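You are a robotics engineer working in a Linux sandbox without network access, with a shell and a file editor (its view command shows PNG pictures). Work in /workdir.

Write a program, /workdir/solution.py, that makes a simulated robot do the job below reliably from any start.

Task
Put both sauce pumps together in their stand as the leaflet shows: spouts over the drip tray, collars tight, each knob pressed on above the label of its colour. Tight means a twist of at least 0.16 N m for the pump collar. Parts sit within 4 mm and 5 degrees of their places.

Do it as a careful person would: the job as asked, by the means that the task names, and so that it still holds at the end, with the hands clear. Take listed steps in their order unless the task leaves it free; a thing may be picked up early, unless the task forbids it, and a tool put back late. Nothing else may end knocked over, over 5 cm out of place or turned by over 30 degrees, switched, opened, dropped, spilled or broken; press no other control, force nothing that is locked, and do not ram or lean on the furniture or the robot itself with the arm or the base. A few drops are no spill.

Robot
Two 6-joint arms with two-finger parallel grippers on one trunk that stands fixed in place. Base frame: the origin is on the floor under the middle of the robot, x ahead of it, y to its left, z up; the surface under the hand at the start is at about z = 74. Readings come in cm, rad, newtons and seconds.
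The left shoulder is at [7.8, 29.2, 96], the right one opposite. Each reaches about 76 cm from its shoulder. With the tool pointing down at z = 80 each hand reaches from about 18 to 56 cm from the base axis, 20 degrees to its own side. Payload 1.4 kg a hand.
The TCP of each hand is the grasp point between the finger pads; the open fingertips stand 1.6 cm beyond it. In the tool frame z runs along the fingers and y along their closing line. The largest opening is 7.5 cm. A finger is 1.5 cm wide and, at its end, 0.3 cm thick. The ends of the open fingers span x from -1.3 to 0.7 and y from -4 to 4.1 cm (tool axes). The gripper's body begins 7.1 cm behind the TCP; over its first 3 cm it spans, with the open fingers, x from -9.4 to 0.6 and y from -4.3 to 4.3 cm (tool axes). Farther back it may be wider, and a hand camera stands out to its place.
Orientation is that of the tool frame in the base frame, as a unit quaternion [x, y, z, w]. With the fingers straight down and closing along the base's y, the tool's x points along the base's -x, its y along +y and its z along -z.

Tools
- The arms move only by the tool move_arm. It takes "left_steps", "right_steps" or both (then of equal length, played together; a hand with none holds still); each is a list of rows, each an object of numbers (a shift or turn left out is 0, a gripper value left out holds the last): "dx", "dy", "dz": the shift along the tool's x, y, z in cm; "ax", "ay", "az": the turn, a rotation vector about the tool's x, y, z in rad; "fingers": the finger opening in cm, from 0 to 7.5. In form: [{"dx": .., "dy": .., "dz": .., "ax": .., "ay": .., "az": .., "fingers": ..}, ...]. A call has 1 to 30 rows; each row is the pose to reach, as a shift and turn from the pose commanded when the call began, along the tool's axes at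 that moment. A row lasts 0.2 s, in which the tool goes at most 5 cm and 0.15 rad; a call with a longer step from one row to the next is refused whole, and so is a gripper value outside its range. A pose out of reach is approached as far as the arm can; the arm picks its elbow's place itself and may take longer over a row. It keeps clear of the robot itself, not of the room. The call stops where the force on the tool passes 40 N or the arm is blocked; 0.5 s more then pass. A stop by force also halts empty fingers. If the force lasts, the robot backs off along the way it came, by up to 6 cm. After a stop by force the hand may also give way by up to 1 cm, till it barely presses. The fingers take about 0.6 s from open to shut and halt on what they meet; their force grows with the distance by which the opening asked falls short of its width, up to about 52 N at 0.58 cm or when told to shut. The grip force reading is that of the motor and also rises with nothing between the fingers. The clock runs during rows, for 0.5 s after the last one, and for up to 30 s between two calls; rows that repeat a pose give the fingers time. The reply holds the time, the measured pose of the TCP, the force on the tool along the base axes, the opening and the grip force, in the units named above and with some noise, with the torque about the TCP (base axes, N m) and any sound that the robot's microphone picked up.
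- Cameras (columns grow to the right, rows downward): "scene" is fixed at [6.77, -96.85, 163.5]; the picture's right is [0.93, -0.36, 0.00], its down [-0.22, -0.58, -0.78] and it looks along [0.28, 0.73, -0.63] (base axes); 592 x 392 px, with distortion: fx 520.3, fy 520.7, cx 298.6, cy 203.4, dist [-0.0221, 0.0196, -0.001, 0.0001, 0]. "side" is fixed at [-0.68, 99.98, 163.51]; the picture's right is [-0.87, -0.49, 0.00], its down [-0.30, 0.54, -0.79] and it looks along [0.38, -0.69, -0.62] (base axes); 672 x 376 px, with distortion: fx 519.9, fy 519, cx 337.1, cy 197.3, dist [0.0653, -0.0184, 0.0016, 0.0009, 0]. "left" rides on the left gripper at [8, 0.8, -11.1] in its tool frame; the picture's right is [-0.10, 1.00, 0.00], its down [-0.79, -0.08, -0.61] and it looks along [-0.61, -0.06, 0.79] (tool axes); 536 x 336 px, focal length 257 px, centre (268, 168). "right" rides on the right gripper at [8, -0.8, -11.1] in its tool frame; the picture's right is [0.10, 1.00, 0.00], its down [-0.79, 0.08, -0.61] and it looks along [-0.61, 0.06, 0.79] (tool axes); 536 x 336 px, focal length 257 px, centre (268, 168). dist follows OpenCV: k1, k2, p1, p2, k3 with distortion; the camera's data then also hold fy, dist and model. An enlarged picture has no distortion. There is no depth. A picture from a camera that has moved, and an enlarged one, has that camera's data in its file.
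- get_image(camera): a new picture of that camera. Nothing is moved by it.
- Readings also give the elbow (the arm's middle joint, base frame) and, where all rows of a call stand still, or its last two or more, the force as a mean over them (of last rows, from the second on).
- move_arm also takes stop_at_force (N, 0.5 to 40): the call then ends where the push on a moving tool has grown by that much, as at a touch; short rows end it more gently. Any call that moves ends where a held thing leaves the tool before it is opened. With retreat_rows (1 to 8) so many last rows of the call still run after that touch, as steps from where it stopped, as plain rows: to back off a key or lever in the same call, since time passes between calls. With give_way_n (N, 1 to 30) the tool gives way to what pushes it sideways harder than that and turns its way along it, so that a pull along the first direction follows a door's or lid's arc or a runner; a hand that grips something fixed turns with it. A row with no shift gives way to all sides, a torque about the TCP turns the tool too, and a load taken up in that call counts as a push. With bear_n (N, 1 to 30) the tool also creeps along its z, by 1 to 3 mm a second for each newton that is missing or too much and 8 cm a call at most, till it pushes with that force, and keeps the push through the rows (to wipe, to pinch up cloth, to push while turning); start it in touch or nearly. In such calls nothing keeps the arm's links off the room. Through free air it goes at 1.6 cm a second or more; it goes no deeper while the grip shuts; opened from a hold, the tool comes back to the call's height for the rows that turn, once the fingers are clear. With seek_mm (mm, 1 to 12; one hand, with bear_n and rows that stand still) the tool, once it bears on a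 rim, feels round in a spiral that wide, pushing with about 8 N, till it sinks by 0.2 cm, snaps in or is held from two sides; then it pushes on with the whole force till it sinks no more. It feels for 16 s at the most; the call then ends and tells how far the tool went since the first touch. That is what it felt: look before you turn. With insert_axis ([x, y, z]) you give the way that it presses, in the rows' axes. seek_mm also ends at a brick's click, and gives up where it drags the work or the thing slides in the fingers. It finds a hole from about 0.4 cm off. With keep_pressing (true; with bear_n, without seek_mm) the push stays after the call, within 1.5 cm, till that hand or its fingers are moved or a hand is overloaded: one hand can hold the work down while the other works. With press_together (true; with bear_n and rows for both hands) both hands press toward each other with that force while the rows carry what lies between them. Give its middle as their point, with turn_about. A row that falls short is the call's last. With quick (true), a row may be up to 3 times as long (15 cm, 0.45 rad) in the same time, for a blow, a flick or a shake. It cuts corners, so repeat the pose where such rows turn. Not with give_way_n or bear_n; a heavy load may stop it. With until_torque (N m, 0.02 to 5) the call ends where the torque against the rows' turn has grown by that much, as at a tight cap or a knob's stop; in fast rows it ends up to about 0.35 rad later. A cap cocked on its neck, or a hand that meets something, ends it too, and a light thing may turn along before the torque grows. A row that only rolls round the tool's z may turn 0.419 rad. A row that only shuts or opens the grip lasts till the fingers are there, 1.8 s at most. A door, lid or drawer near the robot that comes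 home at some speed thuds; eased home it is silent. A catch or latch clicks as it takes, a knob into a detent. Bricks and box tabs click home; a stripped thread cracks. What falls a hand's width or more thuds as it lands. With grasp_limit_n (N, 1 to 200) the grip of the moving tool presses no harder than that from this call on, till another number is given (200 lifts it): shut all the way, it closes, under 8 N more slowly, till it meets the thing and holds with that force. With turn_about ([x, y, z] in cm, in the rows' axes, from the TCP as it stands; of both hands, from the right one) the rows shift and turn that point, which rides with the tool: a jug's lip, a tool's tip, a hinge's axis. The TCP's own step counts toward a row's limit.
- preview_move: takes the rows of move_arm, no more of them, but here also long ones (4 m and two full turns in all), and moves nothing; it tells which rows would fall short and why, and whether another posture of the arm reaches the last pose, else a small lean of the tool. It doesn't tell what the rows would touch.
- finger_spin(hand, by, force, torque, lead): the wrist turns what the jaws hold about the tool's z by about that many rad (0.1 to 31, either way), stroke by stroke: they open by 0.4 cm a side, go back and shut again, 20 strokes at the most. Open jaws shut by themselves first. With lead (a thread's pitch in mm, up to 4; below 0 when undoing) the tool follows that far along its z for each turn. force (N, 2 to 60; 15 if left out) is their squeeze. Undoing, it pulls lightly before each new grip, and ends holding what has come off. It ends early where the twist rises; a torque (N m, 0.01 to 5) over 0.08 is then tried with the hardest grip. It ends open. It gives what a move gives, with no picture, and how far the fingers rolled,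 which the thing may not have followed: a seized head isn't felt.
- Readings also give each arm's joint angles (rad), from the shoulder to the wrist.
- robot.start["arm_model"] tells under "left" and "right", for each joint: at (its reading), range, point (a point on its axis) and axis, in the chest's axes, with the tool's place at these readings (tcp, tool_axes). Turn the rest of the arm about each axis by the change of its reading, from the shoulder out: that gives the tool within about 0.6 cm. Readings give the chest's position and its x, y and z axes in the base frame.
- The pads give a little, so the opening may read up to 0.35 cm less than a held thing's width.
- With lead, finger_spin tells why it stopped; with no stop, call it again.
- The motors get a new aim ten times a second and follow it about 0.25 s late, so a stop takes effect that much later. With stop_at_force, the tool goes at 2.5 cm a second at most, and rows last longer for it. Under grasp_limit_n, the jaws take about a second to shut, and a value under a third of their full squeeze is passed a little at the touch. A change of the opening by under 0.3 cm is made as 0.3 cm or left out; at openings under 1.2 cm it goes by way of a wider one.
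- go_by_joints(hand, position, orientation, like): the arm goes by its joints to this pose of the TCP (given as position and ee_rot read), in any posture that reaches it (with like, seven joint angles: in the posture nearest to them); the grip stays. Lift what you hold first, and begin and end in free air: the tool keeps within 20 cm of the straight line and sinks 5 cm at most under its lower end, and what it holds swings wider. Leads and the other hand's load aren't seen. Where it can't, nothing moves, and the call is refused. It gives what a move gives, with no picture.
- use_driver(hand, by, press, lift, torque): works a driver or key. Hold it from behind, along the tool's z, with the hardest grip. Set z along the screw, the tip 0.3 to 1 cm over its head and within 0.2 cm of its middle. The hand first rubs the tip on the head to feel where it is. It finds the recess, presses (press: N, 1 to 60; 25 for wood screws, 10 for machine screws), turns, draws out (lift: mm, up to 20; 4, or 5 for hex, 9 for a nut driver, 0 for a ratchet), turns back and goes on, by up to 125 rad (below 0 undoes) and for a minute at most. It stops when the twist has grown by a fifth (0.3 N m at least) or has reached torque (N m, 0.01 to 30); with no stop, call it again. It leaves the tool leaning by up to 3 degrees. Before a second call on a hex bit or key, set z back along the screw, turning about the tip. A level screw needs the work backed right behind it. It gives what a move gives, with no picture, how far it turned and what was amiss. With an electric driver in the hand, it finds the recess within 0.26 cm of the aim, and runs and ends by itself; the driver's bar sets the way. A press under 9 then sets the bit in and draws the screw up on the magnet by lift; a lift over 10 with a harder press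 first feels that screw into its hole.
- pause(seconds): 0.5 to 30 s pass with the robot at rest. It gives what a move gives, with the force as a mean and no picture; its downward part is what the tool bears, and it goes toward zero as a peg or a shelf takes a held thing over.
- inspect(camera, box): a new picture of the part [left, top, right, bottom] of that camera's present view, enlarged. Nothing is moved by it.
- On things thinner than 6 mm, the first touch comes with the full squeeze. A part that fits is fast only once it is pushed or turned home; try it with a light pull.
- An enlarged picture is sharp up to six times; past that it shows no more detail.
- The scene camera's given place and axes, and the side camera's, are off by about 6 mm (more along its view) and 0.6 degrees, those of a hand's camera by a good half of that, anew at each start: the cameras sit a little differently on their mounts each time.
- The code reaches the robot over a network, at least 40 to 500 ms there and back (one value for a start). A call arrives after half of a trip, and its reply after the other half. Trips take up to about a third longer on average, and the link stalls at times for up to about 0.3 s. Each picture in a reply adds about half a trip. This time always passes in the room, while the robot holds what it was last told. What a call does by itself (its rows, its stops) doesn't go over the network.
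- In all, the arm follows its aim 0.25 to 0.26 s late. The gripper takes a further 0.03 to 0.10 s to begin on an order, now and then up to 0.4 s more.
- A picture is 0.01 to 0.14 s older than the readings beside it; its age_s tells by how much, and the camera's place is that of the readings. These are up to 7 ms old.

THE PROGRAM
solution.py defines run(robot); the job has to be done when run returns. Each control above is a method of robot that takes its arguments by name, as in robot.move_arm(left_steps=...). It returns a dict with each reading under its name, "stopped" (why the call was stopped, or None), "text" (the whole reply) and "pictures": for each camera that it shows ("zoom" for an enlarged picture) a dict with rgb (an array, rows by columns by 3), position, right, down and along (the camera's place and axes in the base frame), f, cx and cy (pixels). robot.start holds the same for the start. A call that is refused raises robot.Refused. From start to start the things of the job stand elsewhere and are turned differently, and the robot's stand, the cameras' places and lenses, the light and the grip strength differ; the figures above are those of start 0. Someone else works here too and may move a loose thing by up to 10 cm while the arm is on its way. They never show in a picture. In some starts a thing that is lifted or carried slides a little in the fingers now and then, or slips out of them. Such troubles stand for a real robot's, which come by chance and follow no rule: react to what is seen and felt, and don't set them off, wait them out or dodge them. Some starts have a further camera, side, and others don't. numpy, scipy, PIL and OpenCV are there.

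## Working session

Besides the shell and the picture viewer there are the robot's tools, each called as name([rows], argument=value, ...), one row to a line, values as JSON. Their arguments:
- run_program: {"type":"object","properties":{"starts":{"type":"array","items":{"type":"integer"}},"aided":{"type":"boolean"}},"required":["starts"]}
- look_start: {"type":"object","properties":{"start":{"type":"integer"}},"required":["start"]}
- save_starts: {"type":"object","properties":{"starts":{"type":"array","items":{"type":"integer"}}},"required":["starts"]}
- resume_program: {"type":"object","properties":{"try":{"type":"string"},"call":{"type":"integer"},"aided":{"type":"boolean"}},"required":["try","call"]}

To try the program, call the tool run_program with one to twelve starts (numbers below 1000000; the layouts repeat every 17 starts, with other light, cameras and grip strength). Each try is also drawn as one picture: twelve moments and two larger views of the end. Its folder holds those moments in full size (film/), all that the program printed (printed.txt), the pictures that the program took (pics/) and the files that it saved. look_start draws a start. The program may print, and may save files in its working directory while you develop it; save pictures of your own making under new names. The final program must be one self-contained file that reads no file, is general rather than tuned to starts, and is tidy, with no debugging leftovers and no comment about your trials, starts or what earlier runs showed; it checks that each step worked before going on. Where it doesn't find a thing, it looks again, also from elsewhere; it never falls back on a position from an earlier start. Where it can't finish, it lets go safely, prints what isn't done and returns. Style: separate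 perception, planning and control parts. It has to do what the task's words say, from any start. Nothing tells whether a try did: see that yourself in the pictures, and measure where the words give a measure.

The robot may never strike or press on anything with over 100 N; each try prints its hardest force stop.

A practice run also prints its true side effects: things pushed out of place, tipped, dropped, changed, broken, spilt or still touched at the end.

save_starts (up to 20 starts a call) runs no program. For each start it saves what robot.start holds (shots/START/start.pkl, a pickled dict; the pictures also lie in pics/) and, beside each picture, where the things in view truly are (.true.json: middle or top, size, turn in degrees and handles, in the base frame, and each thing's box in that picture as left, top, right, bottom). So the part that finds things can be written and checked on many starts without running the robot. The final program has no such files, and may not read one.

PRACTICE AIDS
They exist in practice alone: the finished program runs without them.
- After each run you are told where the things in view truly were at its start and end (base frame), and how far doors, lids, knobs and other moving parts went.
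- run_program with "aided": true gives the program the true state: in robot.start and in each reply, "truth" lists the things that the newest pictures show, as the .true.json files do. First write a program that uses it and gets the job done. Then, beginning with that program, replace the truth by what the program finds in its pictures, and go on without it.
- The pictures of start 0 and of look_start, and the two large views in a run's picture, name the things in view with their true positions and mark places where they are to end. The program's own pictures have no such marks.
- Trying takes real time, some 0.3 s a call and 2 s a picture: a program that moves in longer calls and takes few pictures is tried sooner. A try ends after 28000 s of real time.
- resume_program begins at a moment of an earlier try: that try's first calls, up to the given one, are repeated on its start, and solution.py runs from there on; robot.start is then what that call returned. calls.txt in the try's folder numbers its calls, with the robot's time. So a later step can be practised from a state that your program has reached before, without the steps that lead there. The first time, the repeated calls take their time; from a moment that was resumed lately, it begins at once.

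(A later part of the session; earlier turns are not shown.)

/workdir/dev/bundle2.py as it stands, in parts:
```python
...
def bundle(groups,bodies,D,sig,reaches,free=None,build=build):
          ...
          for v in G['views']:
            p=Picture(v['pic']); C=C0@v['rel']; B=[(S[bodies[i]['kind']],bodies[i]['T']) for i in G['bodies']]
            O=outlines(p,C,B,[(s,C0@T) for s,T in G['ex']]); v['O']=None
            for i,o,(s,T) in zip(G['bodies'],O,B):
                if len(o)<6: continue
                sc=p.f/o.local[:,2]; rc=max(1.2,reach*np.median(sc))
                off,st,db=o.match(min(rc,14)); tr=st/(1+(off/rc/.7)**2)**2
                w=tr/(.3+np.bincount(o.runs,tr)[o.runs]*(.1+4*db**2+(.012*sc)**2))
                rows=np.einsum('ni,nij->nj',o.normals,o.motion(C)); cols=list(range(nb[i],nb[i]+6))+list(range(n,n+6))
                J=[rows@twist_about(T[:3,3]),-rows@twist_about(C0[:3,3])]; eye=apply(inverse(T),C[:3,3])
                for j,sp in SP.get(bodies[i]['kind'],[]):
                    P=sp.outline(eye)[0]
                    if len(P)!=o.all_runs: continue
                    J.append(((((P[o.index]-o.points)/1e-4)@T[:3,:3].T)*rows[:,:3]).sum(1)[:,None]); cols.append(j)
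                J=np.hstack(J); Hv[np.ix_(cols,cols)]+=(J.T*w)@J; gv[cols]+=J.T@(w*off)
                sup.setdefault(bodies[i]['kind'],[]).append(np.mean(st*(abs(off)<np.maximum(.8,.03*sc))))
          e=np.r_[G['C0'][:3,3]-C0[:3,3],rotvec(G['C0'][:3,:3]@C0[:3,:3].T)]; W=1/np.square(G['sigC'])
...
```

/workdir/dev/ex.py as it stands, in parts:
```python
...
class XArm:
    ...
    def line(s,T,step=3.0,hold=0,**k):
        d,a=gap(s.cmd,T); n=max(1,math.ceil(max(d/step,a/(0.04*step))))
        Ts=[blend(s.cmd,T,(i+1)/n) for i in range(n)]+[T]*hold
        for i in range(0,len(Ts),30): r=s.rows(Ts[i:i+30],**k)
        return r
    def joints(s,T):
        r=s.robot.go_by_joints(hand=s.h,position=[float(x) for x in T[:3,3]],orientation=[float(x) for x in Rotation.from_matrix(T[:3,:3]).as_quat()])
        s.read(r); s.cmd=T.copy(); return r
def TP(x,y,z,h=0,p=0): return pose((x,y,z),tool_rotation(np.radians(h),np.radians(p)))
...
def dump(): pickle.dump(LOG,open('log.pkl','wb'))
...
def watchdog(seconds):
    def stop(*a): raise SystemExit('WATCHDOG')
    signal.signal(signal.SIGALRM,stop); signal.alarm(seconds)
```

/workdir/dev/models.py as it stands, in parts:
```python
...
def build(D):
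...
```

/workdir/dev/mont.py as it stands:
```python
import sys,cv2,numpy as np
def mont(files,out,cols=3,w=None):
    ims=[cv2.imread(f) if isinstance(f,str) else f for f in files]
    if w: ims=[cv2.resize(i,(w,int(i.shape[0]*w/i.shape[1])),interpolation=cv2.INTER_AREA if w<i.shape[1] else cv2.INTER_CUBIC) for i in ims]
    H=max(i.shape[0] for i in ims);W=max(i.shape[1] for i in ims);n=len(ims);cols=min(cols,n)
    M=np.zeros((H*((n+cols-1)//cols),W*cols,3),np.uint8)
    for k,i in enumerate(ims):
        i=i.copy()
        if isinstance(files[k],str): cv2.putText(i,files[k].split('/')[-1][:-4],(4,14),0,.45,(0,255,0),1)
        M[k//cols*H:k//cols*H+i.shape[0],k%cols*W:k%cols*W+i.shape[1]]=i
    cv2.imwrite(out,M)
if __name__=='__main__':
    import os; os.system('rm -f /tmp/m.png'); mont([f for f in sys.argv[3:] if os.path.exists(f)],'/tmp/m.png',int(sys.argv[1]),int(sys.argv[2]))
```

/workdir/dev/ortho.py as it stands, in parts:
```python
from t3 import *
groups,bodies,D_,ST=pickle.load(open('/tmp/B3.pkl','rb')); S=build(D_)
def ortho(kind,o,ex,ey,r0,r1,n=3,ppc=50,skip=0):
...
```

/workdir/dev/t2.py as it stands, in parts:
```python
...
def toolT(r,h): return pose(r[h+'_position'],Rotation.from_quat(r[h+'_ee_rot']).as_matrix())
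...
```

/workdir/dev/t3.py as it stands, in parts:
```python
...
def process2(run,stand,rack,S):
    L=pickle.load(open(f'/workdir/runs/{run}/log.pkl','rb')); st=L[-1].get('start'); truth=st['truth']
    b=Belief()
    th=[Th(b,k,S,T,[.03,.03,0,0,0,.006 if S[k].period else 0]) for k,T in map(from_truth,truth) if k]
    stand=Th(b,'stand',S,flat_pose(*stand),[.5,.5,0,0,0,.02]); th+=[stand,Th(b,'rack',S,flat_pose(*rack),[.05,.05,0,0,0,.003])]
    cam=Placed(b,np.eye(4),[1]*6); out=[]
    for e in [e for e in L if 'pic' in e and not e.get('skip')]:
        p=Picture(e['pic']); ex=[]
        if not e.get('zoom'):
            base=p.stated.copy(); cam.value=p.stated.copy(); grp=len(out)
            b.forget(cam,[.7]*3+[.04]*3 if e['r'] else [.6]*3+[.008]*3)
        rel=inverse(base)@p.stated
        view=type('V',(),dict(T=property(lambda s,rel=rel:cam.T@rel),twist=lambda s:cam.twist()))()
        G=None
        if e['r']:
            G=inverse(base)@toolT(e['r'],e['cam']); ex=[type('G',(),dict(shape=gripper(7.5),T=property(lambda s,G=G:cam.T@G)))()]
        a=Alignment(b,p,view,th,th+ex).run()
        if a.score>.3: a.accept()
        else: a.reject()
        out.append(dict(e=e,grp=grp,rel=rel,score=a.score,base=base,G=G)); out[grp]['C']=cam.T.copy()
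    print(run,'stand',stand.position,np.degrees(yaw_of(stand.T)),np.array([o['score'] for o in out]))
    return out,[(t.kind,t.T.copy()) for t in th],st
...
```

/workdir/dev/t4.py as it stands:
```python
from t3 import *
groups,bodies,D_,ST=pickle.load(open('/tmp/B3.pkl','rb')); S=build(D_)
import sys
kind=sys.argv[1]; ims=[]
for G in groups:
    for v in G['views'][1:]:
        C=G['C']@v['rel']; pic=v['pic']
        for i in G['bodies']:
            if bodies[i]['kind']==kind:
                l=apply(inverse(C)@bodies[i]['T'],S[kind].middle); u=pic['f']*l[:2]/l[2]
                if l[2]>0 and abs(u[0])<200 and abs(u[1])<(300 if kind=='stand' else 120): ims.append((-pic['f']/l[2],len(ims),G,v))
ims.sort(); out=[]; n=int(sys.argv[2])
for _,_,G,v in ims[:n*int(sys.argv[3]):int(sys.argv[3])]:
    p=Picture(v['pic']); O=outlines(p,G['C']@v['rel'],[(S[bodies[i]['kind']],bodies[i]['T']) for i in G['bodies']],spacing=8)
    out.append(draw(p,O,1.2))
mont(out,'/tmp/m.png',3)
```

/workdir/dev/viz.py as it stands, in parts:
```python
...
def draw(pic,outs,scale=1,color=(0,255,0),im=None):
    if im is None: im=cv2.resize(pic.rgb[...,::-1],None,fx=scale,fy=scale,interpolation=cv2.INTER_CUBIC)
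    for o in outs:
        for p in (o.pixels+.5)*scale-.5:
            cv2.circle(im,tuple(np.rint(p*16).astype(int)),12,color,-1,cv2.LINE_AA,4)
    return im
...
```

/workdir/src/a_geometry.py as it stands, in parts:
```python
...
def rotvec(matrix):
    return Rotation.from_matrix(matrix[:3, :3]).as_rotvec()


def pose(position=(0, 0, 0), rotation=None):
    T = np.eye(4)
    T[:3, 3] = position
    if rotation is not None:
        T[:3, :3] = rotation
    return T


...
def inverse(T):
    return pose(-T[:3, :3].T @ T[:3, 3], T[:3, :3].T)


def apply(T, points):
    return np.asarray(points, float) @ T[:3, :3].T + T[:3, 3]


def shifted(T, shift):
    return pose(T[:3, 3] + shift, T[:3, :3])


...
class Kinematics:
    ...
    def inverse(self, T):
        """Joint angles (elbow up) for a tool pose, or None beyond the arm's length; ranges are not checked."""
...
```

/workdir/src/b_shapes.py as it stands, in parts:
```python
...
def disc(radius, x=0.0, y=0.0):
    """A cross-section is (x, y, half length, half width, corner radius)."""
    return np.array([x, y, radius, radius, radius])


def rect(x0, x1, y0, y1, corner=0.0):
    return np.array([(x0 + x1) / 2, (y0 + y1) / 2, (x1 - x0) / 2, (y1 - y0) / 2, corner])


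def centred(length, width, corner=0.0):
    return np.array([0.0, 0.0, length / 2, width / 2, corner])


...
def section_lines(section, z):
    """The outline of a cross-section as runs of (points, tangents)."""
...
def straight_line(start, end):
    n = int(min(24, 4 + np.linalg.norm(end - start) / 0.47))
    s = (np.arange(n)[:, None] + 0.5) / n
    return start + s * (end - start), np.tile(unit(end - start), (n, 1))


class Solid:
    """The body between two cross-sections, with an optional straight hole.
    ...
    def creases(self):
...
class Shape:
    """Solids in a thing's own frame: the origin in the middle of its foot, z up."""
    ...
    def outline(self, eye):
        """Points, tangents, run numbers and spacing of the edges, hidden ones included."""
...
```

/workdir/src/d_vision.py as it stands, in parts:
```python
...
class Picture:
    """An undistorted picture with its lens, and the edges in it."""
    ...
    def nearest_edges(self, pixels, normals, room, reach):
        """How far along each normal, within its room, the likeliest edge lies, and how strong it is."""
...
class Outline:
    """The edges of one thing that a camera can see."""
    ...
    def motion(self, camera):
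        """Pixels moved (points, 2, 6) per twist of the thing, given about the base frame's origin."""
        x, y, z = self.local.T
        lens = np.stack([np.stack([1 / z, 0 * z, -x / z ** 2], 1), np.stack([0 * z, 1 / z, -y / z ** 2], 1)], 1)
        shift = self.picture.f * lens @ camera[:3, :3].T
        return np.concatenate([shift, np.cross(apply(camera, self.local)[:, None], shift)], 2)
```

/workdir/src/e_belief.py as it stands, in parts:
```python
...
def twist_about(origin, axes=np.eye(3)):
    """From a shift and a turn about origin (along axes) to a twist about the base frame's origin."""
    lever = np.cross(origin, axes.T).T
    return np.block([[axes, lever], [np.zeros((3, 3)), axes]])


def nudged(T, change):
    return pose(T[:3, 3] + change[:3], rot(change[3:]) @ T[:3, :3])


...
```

View /tmp/m.png

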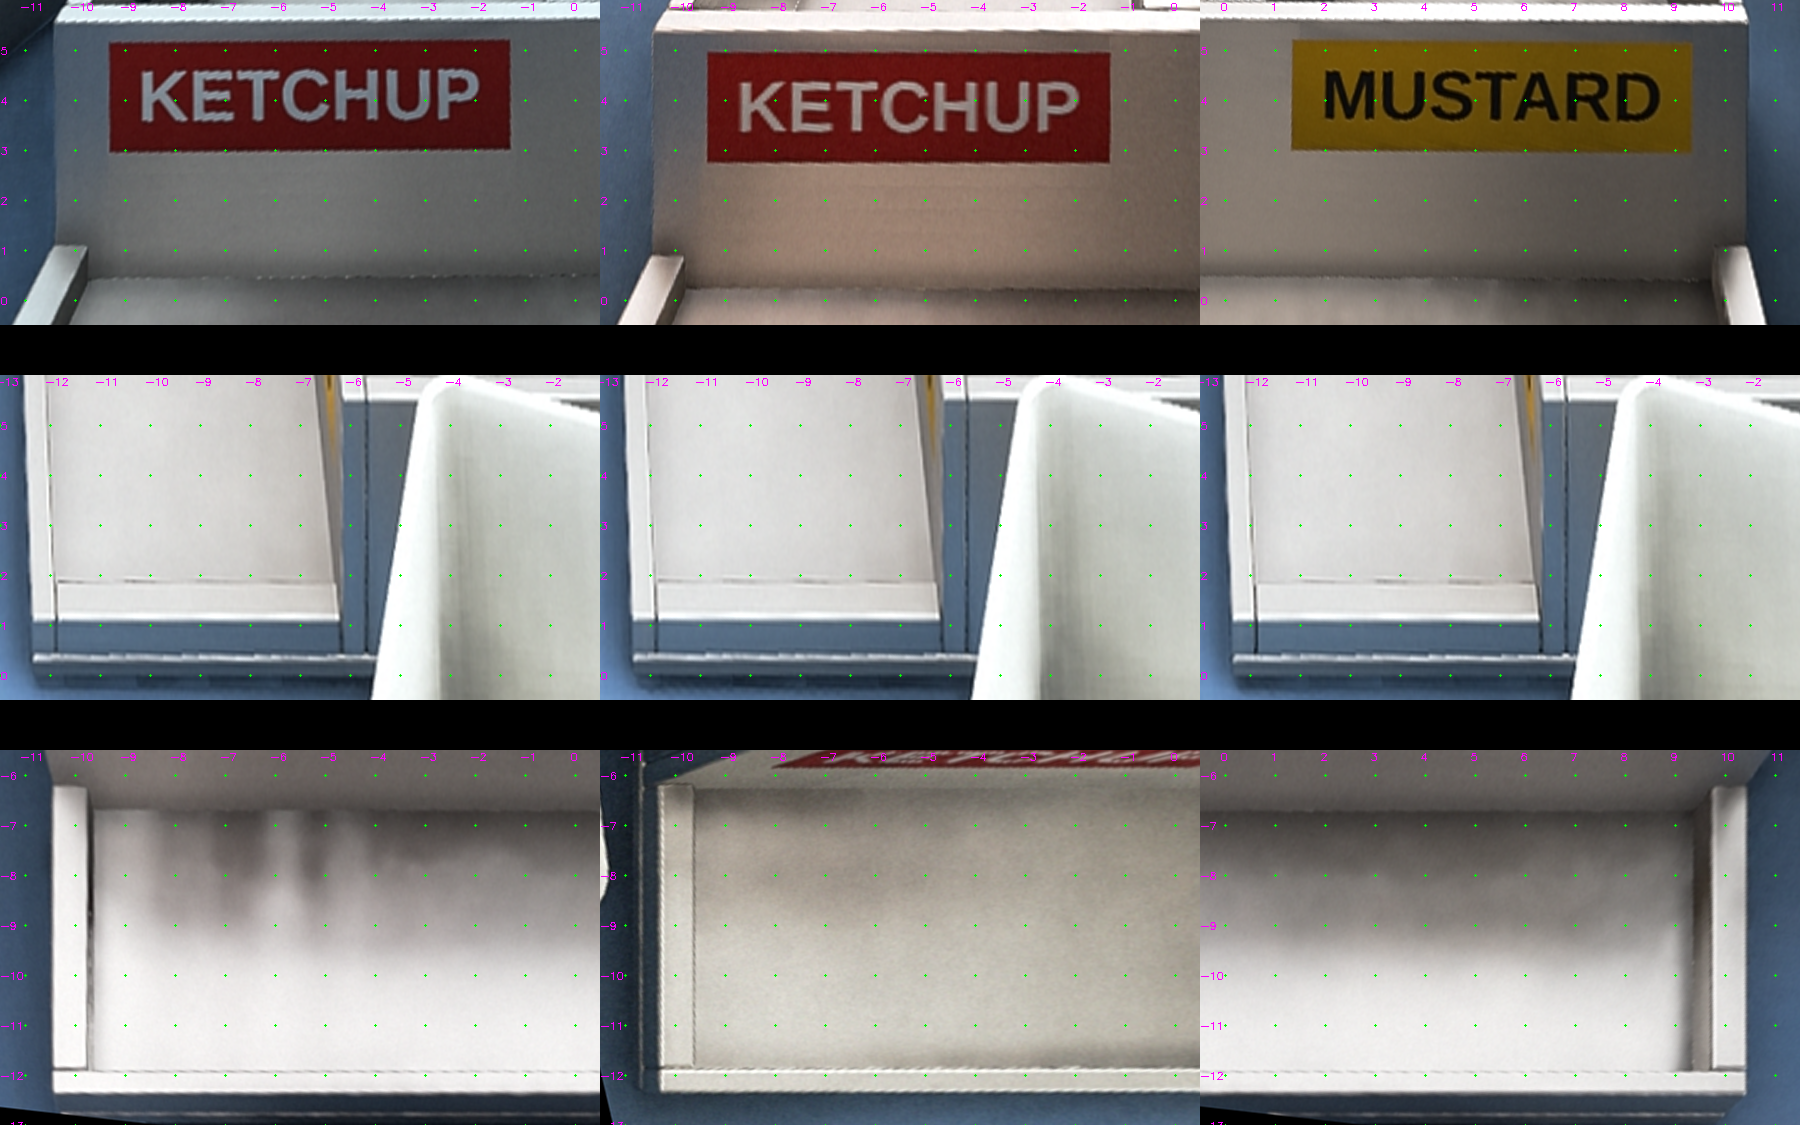

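```bash
cd /workdir/dev; cat > models2.py <<'E'
from models import *
D2=dict(
 st_a=6.2,st_b=10.45,st_h=5.5,st_ia=5.7,st_y0=.65,st_y1=10.05,st_f=.4,st_lx=-12.35,st_lh=1.05,st_li=-11.9,st_lb=9.75,lab_w=4.0,lab_z0=2.9,lab_z1=5.1,lab_y=5.35,st_z0=.0,
 jar_a=5.5,jar_b=4.5,jar_r=.73,jar_h=7.9,jar_w=.29,jar_a0=5.25,jar_b0=4.28,jar_z0=.05,jar_r0=.7,jar_ri=.44,
 tr_a=2.61,tr_b=9.44,tr_r=.6,tr_h=1.72,tr_w=.22,tr_s=2.5,tr_rw=.19,tr_rh=1.4,tr_z0=.05,tr_a0=2.6,tr_b0=9.43,
 lid_a=5.7,lid_b=4.7,lid_z0=.6,lid_z1=.95,nk_x=1.2,nk_r=1.75,nk_i=1.35,nk_h=2.6,sp_x=-3.4,sp_r=.46,sp_z=5.0,sp_x1=-8.9,sp_z1=3.8,sp_b=1.0,sp_zb=4.2,sp_x2=-8.2,nk_r0=1.75,
 br_r=1.29,br_R=1.7,br_z=9.6,br_h=10.05,br_i=.95,br_c=1.19,br_t=1.61,br_z0=.05,br_k=9.95,
 pl_R=.94,pl_z=3.25,pl_r=.51,pl_h=13.25,pl_t=.51,
 co_r=2.31,co_h=2.72,co_z=2.3,co_t=2.1,co_i=.58,co_z0=.05,
 kn_r=1.16,kn_z=1.55,kn_R=1.9,kn_z2=2.55,kn_h=2.97,kn_t=1.5,kn_z0=.05,
 rk_a=2.39,rk_b=11.0,rk_h=3.3,rk_r=1.07,rk_R=1.41,rk_z0=0.05)
def build2(D):
    g=type('o',(),D); S=build(D)
    bay=lambda s:rect(-g.st_ia,g.st_ia,*sorted((s*g.st_y0,s*g.st_y1)))
    marks=section_lines(centred(2*g.st_a,2*g.st_b),g.st_h)
    for s in (1,-1):
        marks+=[straight_line(np.array([x,s*g.st_b,g.st_lh]),np.array([x,s*g.st_b,g.st_h])) for x in (-g.st_a,g.st_a)]
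        c=[np.array([-g.st_a-.02,s*g.lab_y+y,z]) for y,z in ((-g.lab_w,g.lab_z0),(g.lab_w,g.lab_z0),(g.lab_w,g.lab_z1),(-g.lab_w,g.lab_z1))]
        marks+=[straight_line(c[i],c[(i+1)%4]) for i in range(4)]
        marks+=[straight_line(np.array([g.st_lx,s*g.st_b,g.st_lh]),np.array([-g.st_a,s*g.st_b,g.st_lh])),straight_line(np.array([g.st_li,s*g.st_lb,g.st_lh]),np.array([-g.st_a,s*g.st_lb,g.st_lh]))]
    marks+=[straight_line(np.array([g.st_lx,-g.st_b,g.st_lh]),np.array([g.st_lx,g.st_b,g.st_lh])),straight_line(np.array([g.st_li,-g.st_lb,g.st_lh]),np.array([g.st_li,g.st_lb,g.st_lh])),
            straight_line(np.array([-g.st_a,-g.st_lb,g.st_f]),np.array([-g.st_a,g.st_lb,g.st_f]))]
    S['stand']=Shape([Solid(rect(-g.st_a,g.st_a,*sorted((0,s*g.st_b))),g.st_f,g.st_h,hole=bay(s),lines='T') for s in (1,-1)]+
        [Solid(rect(g.st_lx,g.st_a,-g.st_b,g.st_b),g.st_z0,g.st_f,lines='b'),
         Solid(rect(g.st_lx,-g.st_a,-g.st_b,g.st_b),g.st_f,g.st_lh,hole=rect(g.st_li,-g.st_a,-g.st_lb,g.st_lb),lines='')],marks)
    S['jar']=Shape([Solid(centred(2*g.jar_a0,2*g.jar_b0,g.jar_r0),g.jar_z0,g.jar_h,centred(2*g.jar_a,2*g.jar_b,g.jar_r),hole=centred(2*(g.jar_a-g.jar_w),2*(g.jar_b-g.jar_w),g.jar_ri),lines='btsT'),
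        Solid(centred(10.3,8.3,.7),.1,.4,lines='')],period=math.pi)
    S['tray']=Shape([Solid(centred(2*g.tr_a0,2*g.tr_b0,g.tr_r),g.tr_z0,g.tr_h,centred(2*g.tr_a,2*g.tr_b,g.tr_r),hole=centred(2*(g.tr_a-g.tr_w),2*(g.tr_b-g.tr_w),g.tr_r-g.tr_w),lines='btsT'),
        Solid(centred(2*g.tr_a-.5,2*g.tr_b-.5,g.tr_r),0.1,.2,lines='')]+
        [Solid(rect(-g.tr_a+g.tr_w,g.tr_a-g.tr_w,k*g.tr_s-g.tr_rw,k*g.tr_s+g.tr_rw),.2,g.tr_rh,lines='t') for k in range(-3,4)],period=math.pi)
    S['barrel']=Shape([Solid(disc(g.br_r),g.br_z0,g.br_z,lines='bs'),Solid(disc(g.br_R),g.br_z,g.br_k,hole=disc(g.br_i),lines='bsT'),Solid(disc(g.br_R),g.br_k,g.br_h,disc(g.br_t),hole=disc(g.br_c),lines='btT')],period=0)
    S['collar']=Shape([Solid(disc(g.co_r),g.co_z0,g.co_z,hole=disc(1.85),lines='bs'),Solid(disc(g.co_r),g.co_z,g.co_h,disc(g.co_t),hole=disc(g.co_i),lines='btT')],period=0)
    S['knob']=Shape([Solid(disc(g.kn_r),g.kn_z0,g.kn_z,lines='bs'),Solid(disc(g.kn_R),g.kn_z,g.kn_z2),Solid(disc(g.kn_R),g.kn_z2,g.kn_h,disc(g.kn_t),lines='ts')],period=0)
    S['rack']=Shape([Solid(rect(-g.rk_a,g.rk_a,-g.rk_b+k*g.rk_b/2,-g.rk_b+(k+1)*g.rk_b/2),0,g.rk_h,hole=disc(g.rk_R if k%2 else g.rk_r,0,-8.25+5.5*k),lines='T') for k in range(4)],
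        Solid(centred(2*g.rk_a,2*g.rk_b),g.rk_z0,g.rk_h).creases())
    return S
E
cat > b3.py <<'E'
from bundle2 import *
from models2 import *
groups,bodies,D_,ST=pickle.load(open('/tmp/B3.pkl','rb'))
for G in groups: G['C']=shifted(G['C'],[0,0,.1])
sig=dict(kn_h=.002,co_h=.002,tr_h=.002); D2.update(kn_h=3.0,co_h=2.78,tr_h=1.78,jar_h=7.95)
bundle(groups,bodies,D2,sig,[.15,.15,.12,.1,.1,.08,.06,.05,.05,.05],build=build2)
pickle.dump((groups,bodies,D2,ST),open('/tmp/B4.pkl','wb'))
E
time timeout 550 python b3.py | tail -2; sed -i 's/B3.pkl/B4.pkl/; s/S=build(D_)/from models2 import *; S=build2(D_)/' t4.py ortho.py; sed -i 's/spacing=8/spacing=10/; s/draw(p,O,1.2)/draw(p,O,1.)/' t4.py;  python t4.py barrel 3 2; cp /tmp/m.png /tmp/a.png; python t4.py lid 6 1;  cp /tmp/m.png /tmp/b.png; python t4.py plunger 3 1; python -c "
import cv2,numpy as np
I=[cv2.imread(f'/tmp/{n}.png') for n in 'abm']; W=max(i.shape[1] for i in I)
cv2.imwrite('/tmp/m.png',np.vstack([np.pad(i,((0,0),(0,W-i.shape[1]),(0,0))) for i in I]))"
```

```text
0.05 {'jar': 0.63, 'lid': 0.62, 'barrel': 0.6, 'plunger': 0.85, 'tray': 0.62, 'collar': 0.79, 'knob': 0.81, 'stand': 0.73, 'rack': 0.8}
st_a=6.15(0) st_b=10.43(0) st_h=5.58(0) st_ia=5.67(0) st_y0=0.63(0) st_y1=9.97(0) st_f=0.48(0) st_lx=-12.32(0) st_lh=1.16(0) st_li=-11.88(0) st_lb=9.75(0) lab_w=3.99(0) lab_z0=3.01(0) lab_z1=5.18(0) lab_y=5.30(0) st_z0=0.29(0) jar_a=5.50(0) jar_b=4.50(0) jar_r=0.76(1) jar_h=7.97(0) jar_w=0.28(0) jar_a0=5.24(0) jar_b0=4.26(0) jar_z0=0.20(0) jar_r0=0.55(1) jar_ri=0.58(1) tr_a=2.62(0) tr_b=9.46(0) tr_r=0.59(1) tr_h=1.78(0) tr_w=0.24(0) tr_s=2.50(0) tr_rw=0.19(0) tr_rh=1.48(0) tr_z0=0.22(1) tr_a0=2.60(0) tr_b0=9.47(1) lid_a=5.69(0) lid_b=4.69(0) lid_z0=0.73(1) lid_z1=1.08(0) nk_x=1.20(0) nk_r=1.75(0) nk_i=1.35(0) nk_h=2.71(0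) sp_x=-3.41(0) sp_r=0.48(0) sp_z=4.94(0) sp_x1=-8.90(30) sp_z1=3.80(30) sp_b=1.00(30) sp_zb=4.20(30) sp_x2=-8.20(30) nk_r0=1.75(30) br_r=1.30(0) br_R=1.68(0) br_z=9.54(1) br_h=10.13(0) br_i=0.97(0) br_c=1.19(0) br_t=1.61(0) br_z0=0.40(1) br_k=9.94(0) pl_R=0.94(0) pl_z=3.41(0) pl_r=0.51(0) pl_h=13.28(0) pl_t=0.51(0) co_r=2.30(0) co_h=2.77(0) co_z=2.33(0) co_t=2.10(0) co_i=0.58(0) co_z0=0.05(0) kn_r=1.11(0) kn_z=1.60(0) kn_R=1.90(0) kn_z2=2.61(0) kn_h=3.01(0) kn_t=1.50(0) kn_z0=0.02(1) rk_a=2.39(0) rk_b=10.99(0) rk_h=3.39(0) rk_r=1.07(0) rk_R=1.41(0) rk_z0=0.02(1)
real	2m0.427s
user	1m59.780s
sys	0m0.620s
```

View /tmp/m.png

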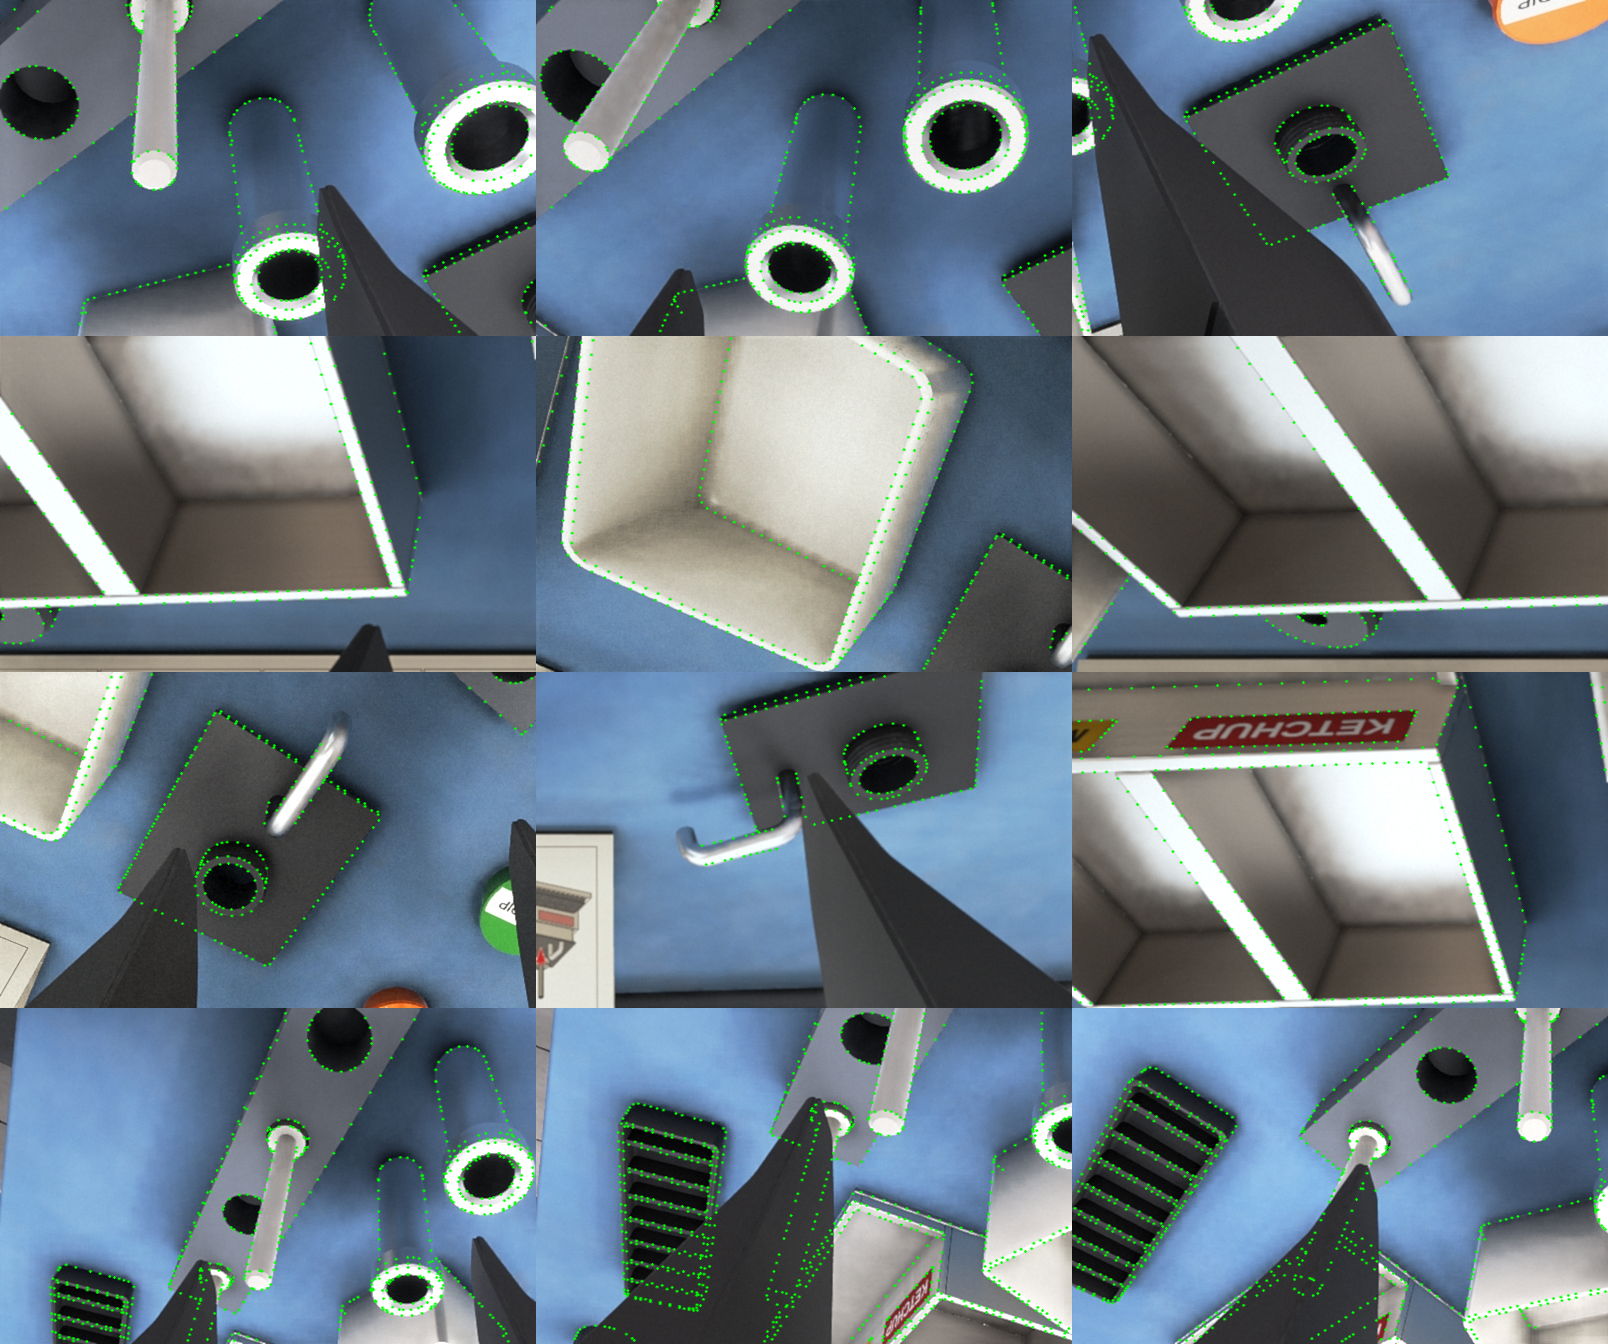

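```bash
cd /workdir/runs; python - <<'E'
import sys; sys.path.insert(0,'/workdir/dev')
from mont import *
import pickle
ims=[]
for f in ['011_start2/finger_right7.5.png','011_start2/finger_right2.5.png','011_start2/finger_right0.png','011_start7/finger_left5.png','011_start7/gside.png','011_start13/gside.png']:
    i=cv2.imread(f); ims.append((255*(i/255.)**.6).astype(np.uint8))
mont(ims,'/tmp/m.png',3,640)
E
```

```text
(no output)
```

View /tmp/m.png

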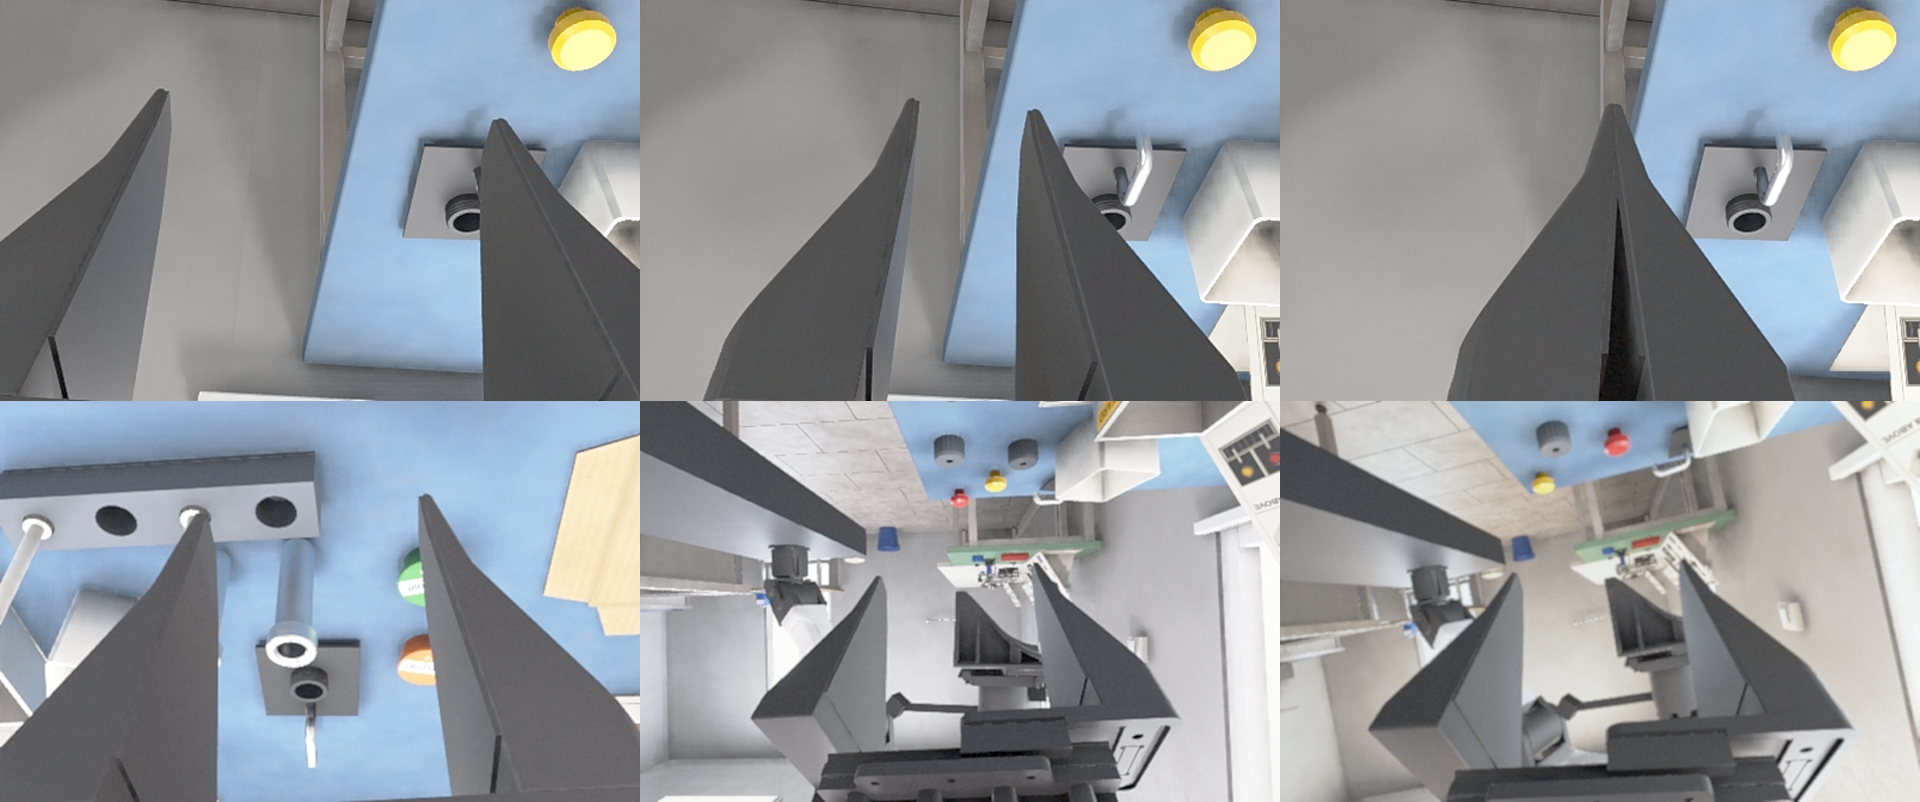

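```bash
cd /workdir/dev; cat > fing.py <<'E'
from t3 import *
F=[]
for run in ('011_start2','011_start7','011_start13'):
    L=pickle.load(open(f'/workdir/runs/{run}/log.pkl','rb'))
    for e in L:
        if 'finger' in e:
            p=Picture(e['finger']); T=toolT(e['r'],e['cam']); F.append(dict(run=run,h=e['cam'],pic=e['finger'],M=inverse(T)@p.stated,o=e['r'][e['cam']+'_opening']))
pickle.dump(F,open('/tmp/F.pkl','wb'))
def rect_(f,o,ex,ey,r0,r1,ppc=45):
    o,ex,ey=map(np.array,(o,ex,ey)); a=np.arange(r0[0],r0[1],1/ppc); b=np.arange(r1[1],r1[0],-1/ppc); P=o+a[None,:,None]*ex+b[:,None,None]*ey
    pic=f['pic']; l=apply(inverse(f['M']),P); u=(pic['f']*l[...,:2]/l[...,2:]+[pic['cx']-.5,pic['cy']-.5]).astype(np.float32)
    im=cv2.remap((255*(pic['rgb'][...,::-1]/255.)**.6).astype(np.uint8),u[...,0],u[...,1],cv2.INTER_CUBIC)
    for x in np.arange(math.ceil(r0[0]),r0[1]):
        for y in np.arange(math.ceil(r1[0]),r1[1]): cv2.circle(im,(int((x-r0[0])*ppc),int((r1[1]-y)*ppc)),1,(0,255,0),-1)
        cv2.putText(im,'%d'%x,(int((x-r0[0])*ppc)-5,10),0,.35,(255,0,255))
    for y in np.arange(math.ceil(r1[0]),r1[1]): cv2.putText(im,'%d'%y,(0,int((r1[1]-y)*ppc)+4),0,.35,(255,0,255))
    return im
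print([(f['h'],f['o']) for f in F]); print(F[0]['M'],F[1]['M'])
ims=[rect_(F[i],(0.6,0,0),(0,1,0),(0,0,1),(-4,4),(-6,2.5)) for i in (6,15,22)]
ims+=[rect_(F[i],(0,s*F[i]['o']/2,0),(1,0,0),(0,0,1),(-6,2),(-6,2.5)) for i,s in ((0,1),(9,-1),(16,1))]
mont(ims,'/tmp/m.png',3)
E
python fing.py
```

```text
[('right', 7.5), ('left', 7.5), ('right', 5.0), ('left', 5.0), ('right', 2.5), ('left', 2.5), ('right', 0.0), ('left', 0.0), ('right', 7.5), ('left', 7.5), ('right', 5.0), ('left', 5.0), ('right', 2.5), ('left', 2.5), ('right', 0.0), ('left', 0.0), ('right', 7.5), ('left', 7.5), ('right', 5.0), ('left', 5.0), ('right', 2.51), ('left', 2.51), ('right', 0.0), ('left', 0.0)]
[[  0.1   -0.79  -0.61   8.06]
 [  1.     0.08   0.06  -0.73]
 [ -0.    -0.61   0.79 -11.  ]
 [  0.     0.     0.     1.  ]] [[ -0.1   -0.79  -0.61   7.93]
 [  1.    -0.08  -0.06   0.77]
 [ -0.    -0.61   0.79 -10.97]
 [  0.     0.     0.     1.  ]]
```

View /tmp/m.png

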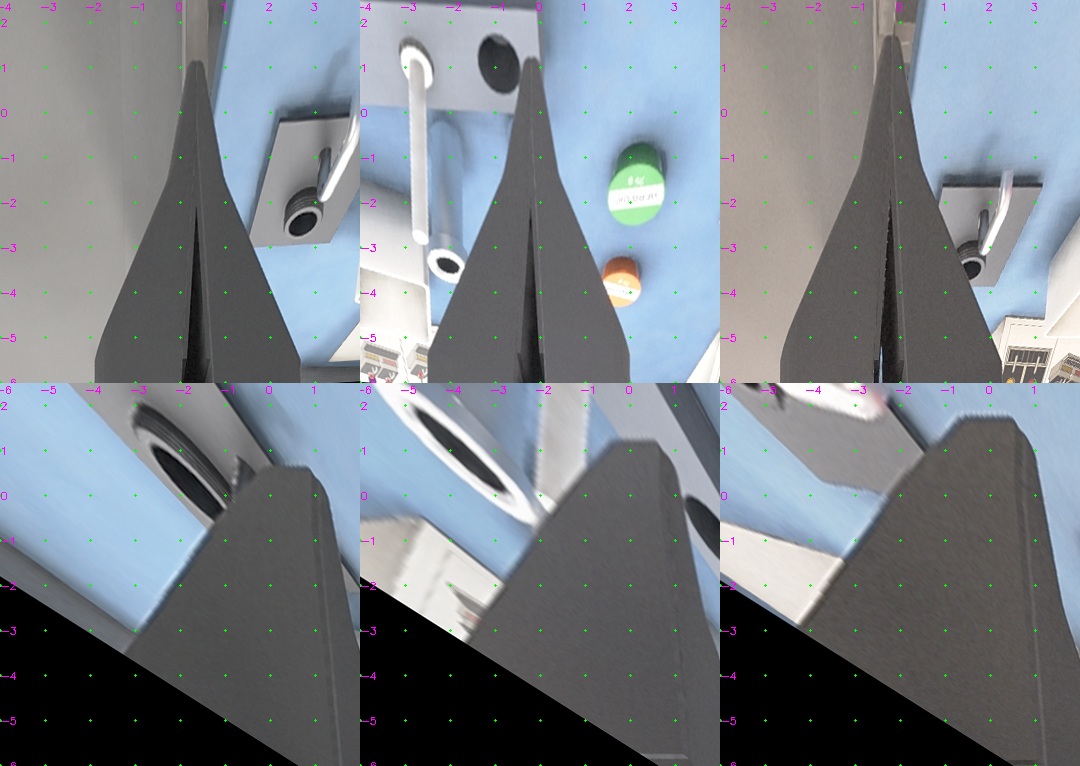

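```bash
cd /workdir/dev; cat > fing2.py <<'E'
from t3 import *
F=pickle.load(open('/tmp/F.pkl','rb'))
P=dict(x0=-.65,x1=.45,t0=.17,za=-1.3,xa=-2.9,ta=.6,zb=-5.2,xb=-5.9,tb=2.25,ib=.2,x2=.6)
def lines(P,o):
    g=type('o',(),P); runs=[]
    for s in (1,-1):
        v=lambda x,y,z:np.array([x,s*(o/2+y),z])
        runs+=[straight_line(v(g.x1+.05,g.t0,1.5),v(g.x2,g.ta,g.za)),straight_line(v(g.x2,g.ta,g.za),v(g.x2,g.tb,g.zb))]
        if s*(o/2*s-0)>1.5: runs+=[straight_line(v(g.x0,0,1.6),v(g.xa,0,g.za)),straight_line(v(g.xa,0,g.za),v(g.xb,g.ib,g.zb)),straight_line(v(g.x0,0,1.6),v(g.x1,0,1.6))]
    return runs
def shape(P,o): return Shape([Solid(disc(.01),-30,-29,lines='')],lines(P,o))
cams={}
for f in F: cams.setdefault((f['run'],f['h']),np.zeros(6)); f['p']=Picture(f['pic']); f['base']=pose(f['M'][:3,3])
def cam(f,c): return nudged(f['M'],c)
keys=list(P); ck=list(cams); P0=dict(P)
for it,reach in enumerate([25,25,20,15,12,10,8,6,4,3,2,2,1.5,1.5,1.5]):
    n=len(keys)+6*len(ck); H=np.zeros((n,n)); g=np.zeros(n); res=[]
    for f in F:
        k=(f['run'],f['h']); C=cam(f,cams[k]); o=Outline(f['p'],C,shape(P,f['o']),np.eye(4),spacing=4); f['O']=o
        off,st=f['p'].nearest_edges(o.pixels,o.normals,np.full((len(o),2),99.),reach); tr=st/(1+(off/reach/.7)**2)**2; w=tr/(.3+np.bincount(o.runs,tr)[o.runs]*.1)
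        rows=np.einsum('ni,nij->nj',o.normals,o.motion(C)); J=np.zeros((len(o),n)); i=len(keys)+6*ck.index(k); J[:,i:i+6]=-rows@twist_about(C[:3,3])
        for j,kk in enumerate(keys):
            Q=shape({**P,kk:P[kk]+1e-4},f['o']).outline(C[:3,3])[0]
            if len(Q)==o.all_runs: J[:,j]=(((Q[o.index]-o.points)/1e-4)*rows[:,:3]).sum(1)
        H+=(J.T*w)@J; g+=J.T@(w*off); res.append(np.mean(st*(abs(off)<1)))
    for j,kk in enumerate(keys): s=1e-3 if it<5 or kk in('x2','xb') else .2; H[j,j]+=1/s**2; g[j]+=(P0[kk]-P[kk])/s**2
    for j,k in enumerate(ck): W=1/np.array([.35]*3+[.004]*3)**2; sl=slice(len(keys)+6*j,len(keys)+6*j+6); H[sl,sl]+=np.diag(W); g[sl]-=W*cams[k]
    x=np.linalg.solve(H,g)
    for j,kk in enumerate(keys): P[kk]+=x[j]
    for j,k in enumerate(ck): cams[k]+=x[len(keys)+6*j:][:6]
print(np.array(res)); print({k:round(v,3) for k,v in P.items()})
for k,c in cams.items(): print(k,c[:3],np.degrees(c[3:]))
mont([draw(F[i]['p'],[F[i]['O']],1.) for i in (0,3,12,15,17,22)],'/tmp/m.png',3)
E
python fing2.py
```

```text
[0.93 0.81 0.89 0.84 0.07 0.69 0.68 0.27 0.98 0.89 0.88 0.89 0.09 0.14 0.51 0.56 0.97 0.9  0.85 0.88 0.47 0.28 0.65 0.61]
{'x0': np.float64(-0.906), 'x1': np.float64(0.398), 't0': np.float64(0.212), 'za': np.float64(-1.435), 'xa': np.float64(-3.072), 'ta': np.float64(0.626), 'zb': np.float64(-4.772), 'xb': np.float64(-5.9), 'tb': np.float64(2.063), 'ib': np.float64(0.236), 'x2': np.float64(0.6)}
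('011_start2', 'right') [ 0.02 -0.33 -0.05] [ 0.26  0.07 -0.13]
('011_start2', 'left') [-0.69 -0.08  0.37] [ 0.07 -0.    0.17]
('011_start7', 'right') [ 0.12 -0.07 -0.25] [0.41 0.03 0.08]
('011_start7', 'left') [ 0.15  0.21 -0.26] [-0.1  -0.11  0.02]
('011_start13', 'right') [-0.54  0.32  0.46] [ 0.58 -0.11 -0.2 ]
('011_start13', 'left') [-0.42  0.05  0.44] [-0.25  0.16 -0.09]
```

View /tmp/m.png

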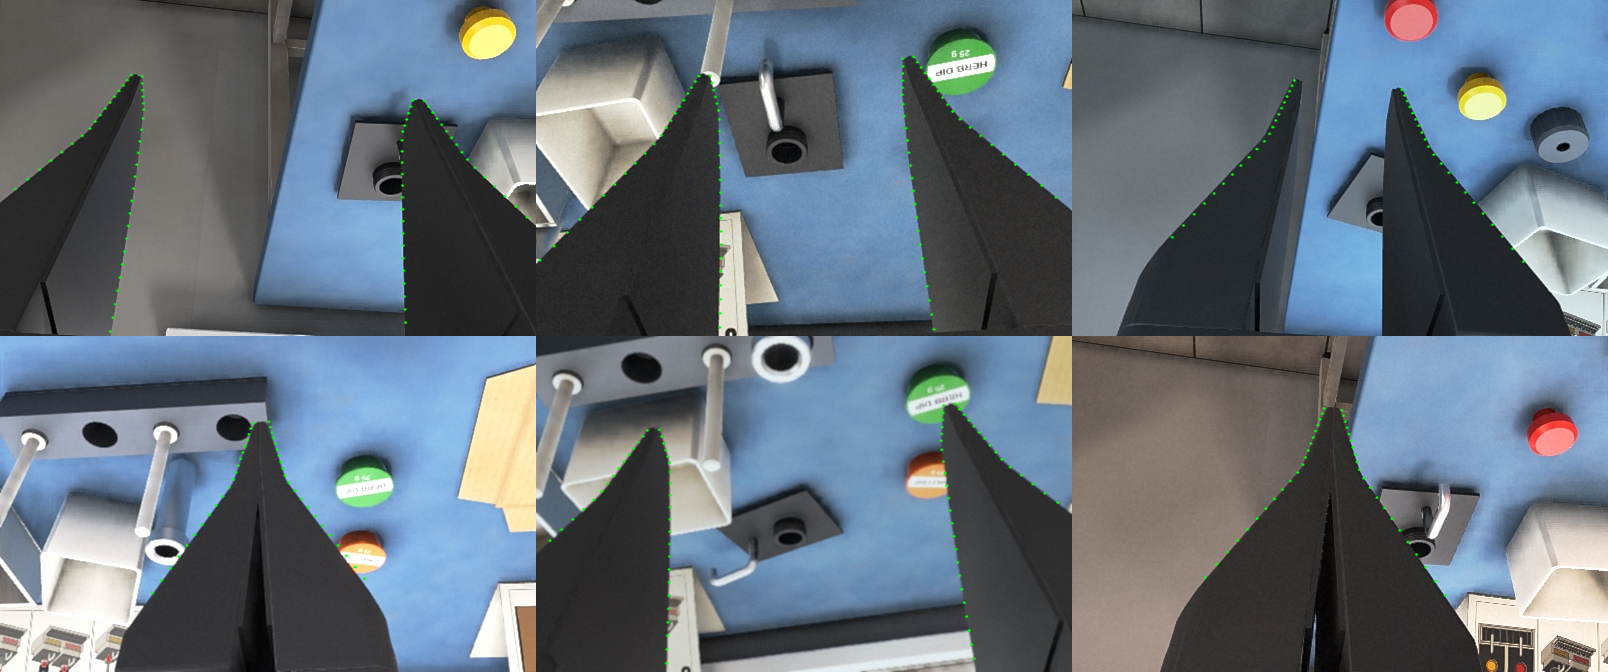

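```bash
cd /workdir
cat > solution.py <<'E'
import sys; sys.path.insert(0,'/workdir/dev')
from ex import *
def run(robot):
    watchdog(300)
    R=XArm(robot,'right')
    def show(tag,r=None):
        print(tag,'cmd',R.cmd[:3,3],'at',R.T[:3,3],'rot',np.degrees(rotvec(R.T[:3,:3]@R.cmd[:3,:3].T)),'F',R.F,'tq',R.r['right_wrist_torque'],'dq',1000*(R.K.inverse(R.cmd)-R.q),R.r['stopped'],R.r['clock'])
    R.line(TP(40,-36,95,0,30),fingers=0); R.line(TP(58,-36,85,0,40),hold=2); show('hover')
    for z in (79,77,76,75,74,73,72,70,68,72,76,80):
        R.line(TP(58,-36,z,0,40),step=.5,hold=3); show(z)
    R.line(TP(58,-36,80,0,40),hold=3); show('hover')
    r=R.line(TP(58,-36,70,0,40),step=.5,stop_at_force=6); show('sf6'); print(r['text'][:400])
    R.rows([R.cmd]*3); show('null')
    R.line(shifted(R.cmd,[0,0,3]),step=.5,hold=3); show('up3')
    R.joints(TP(58,-36,81,0,40)); show('joints')
    R.line(TP(58,-36,76,0,40),step=.5,hold=3); show('near')
    ax=[float(x) for x in R.cmd[:3,:3].T@[0,0,-1]]
    for k in (dict(bear_n=10,insert_axis=ax),dict(bear_n=25,insert_axis=ax),dict(bear_n=5,insert_axis=ax,seek_mm=3)):
        try:
            r=R.rows([R.cmd]*15,**k); show(k); print(r['text'][:600])
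            R.cmd=R.T.copy(); R.rows([R.cmd]*3); show('null')
        except robot.Refused as e: print('refused',e)
    R.line(shifted(R.cmd,[0,0,5]),step=.5,hold=3); show('up5')
    p=robot.get_image(camera='right')['pictures']['right']; z=robot.inspect(camera='right',box=[20,20,154,104])['pictures']['zoom']
    for x in (p,z): print({k:v for k,v in x.items() if k!='rgb'})
E
```

```text
(no output)
```

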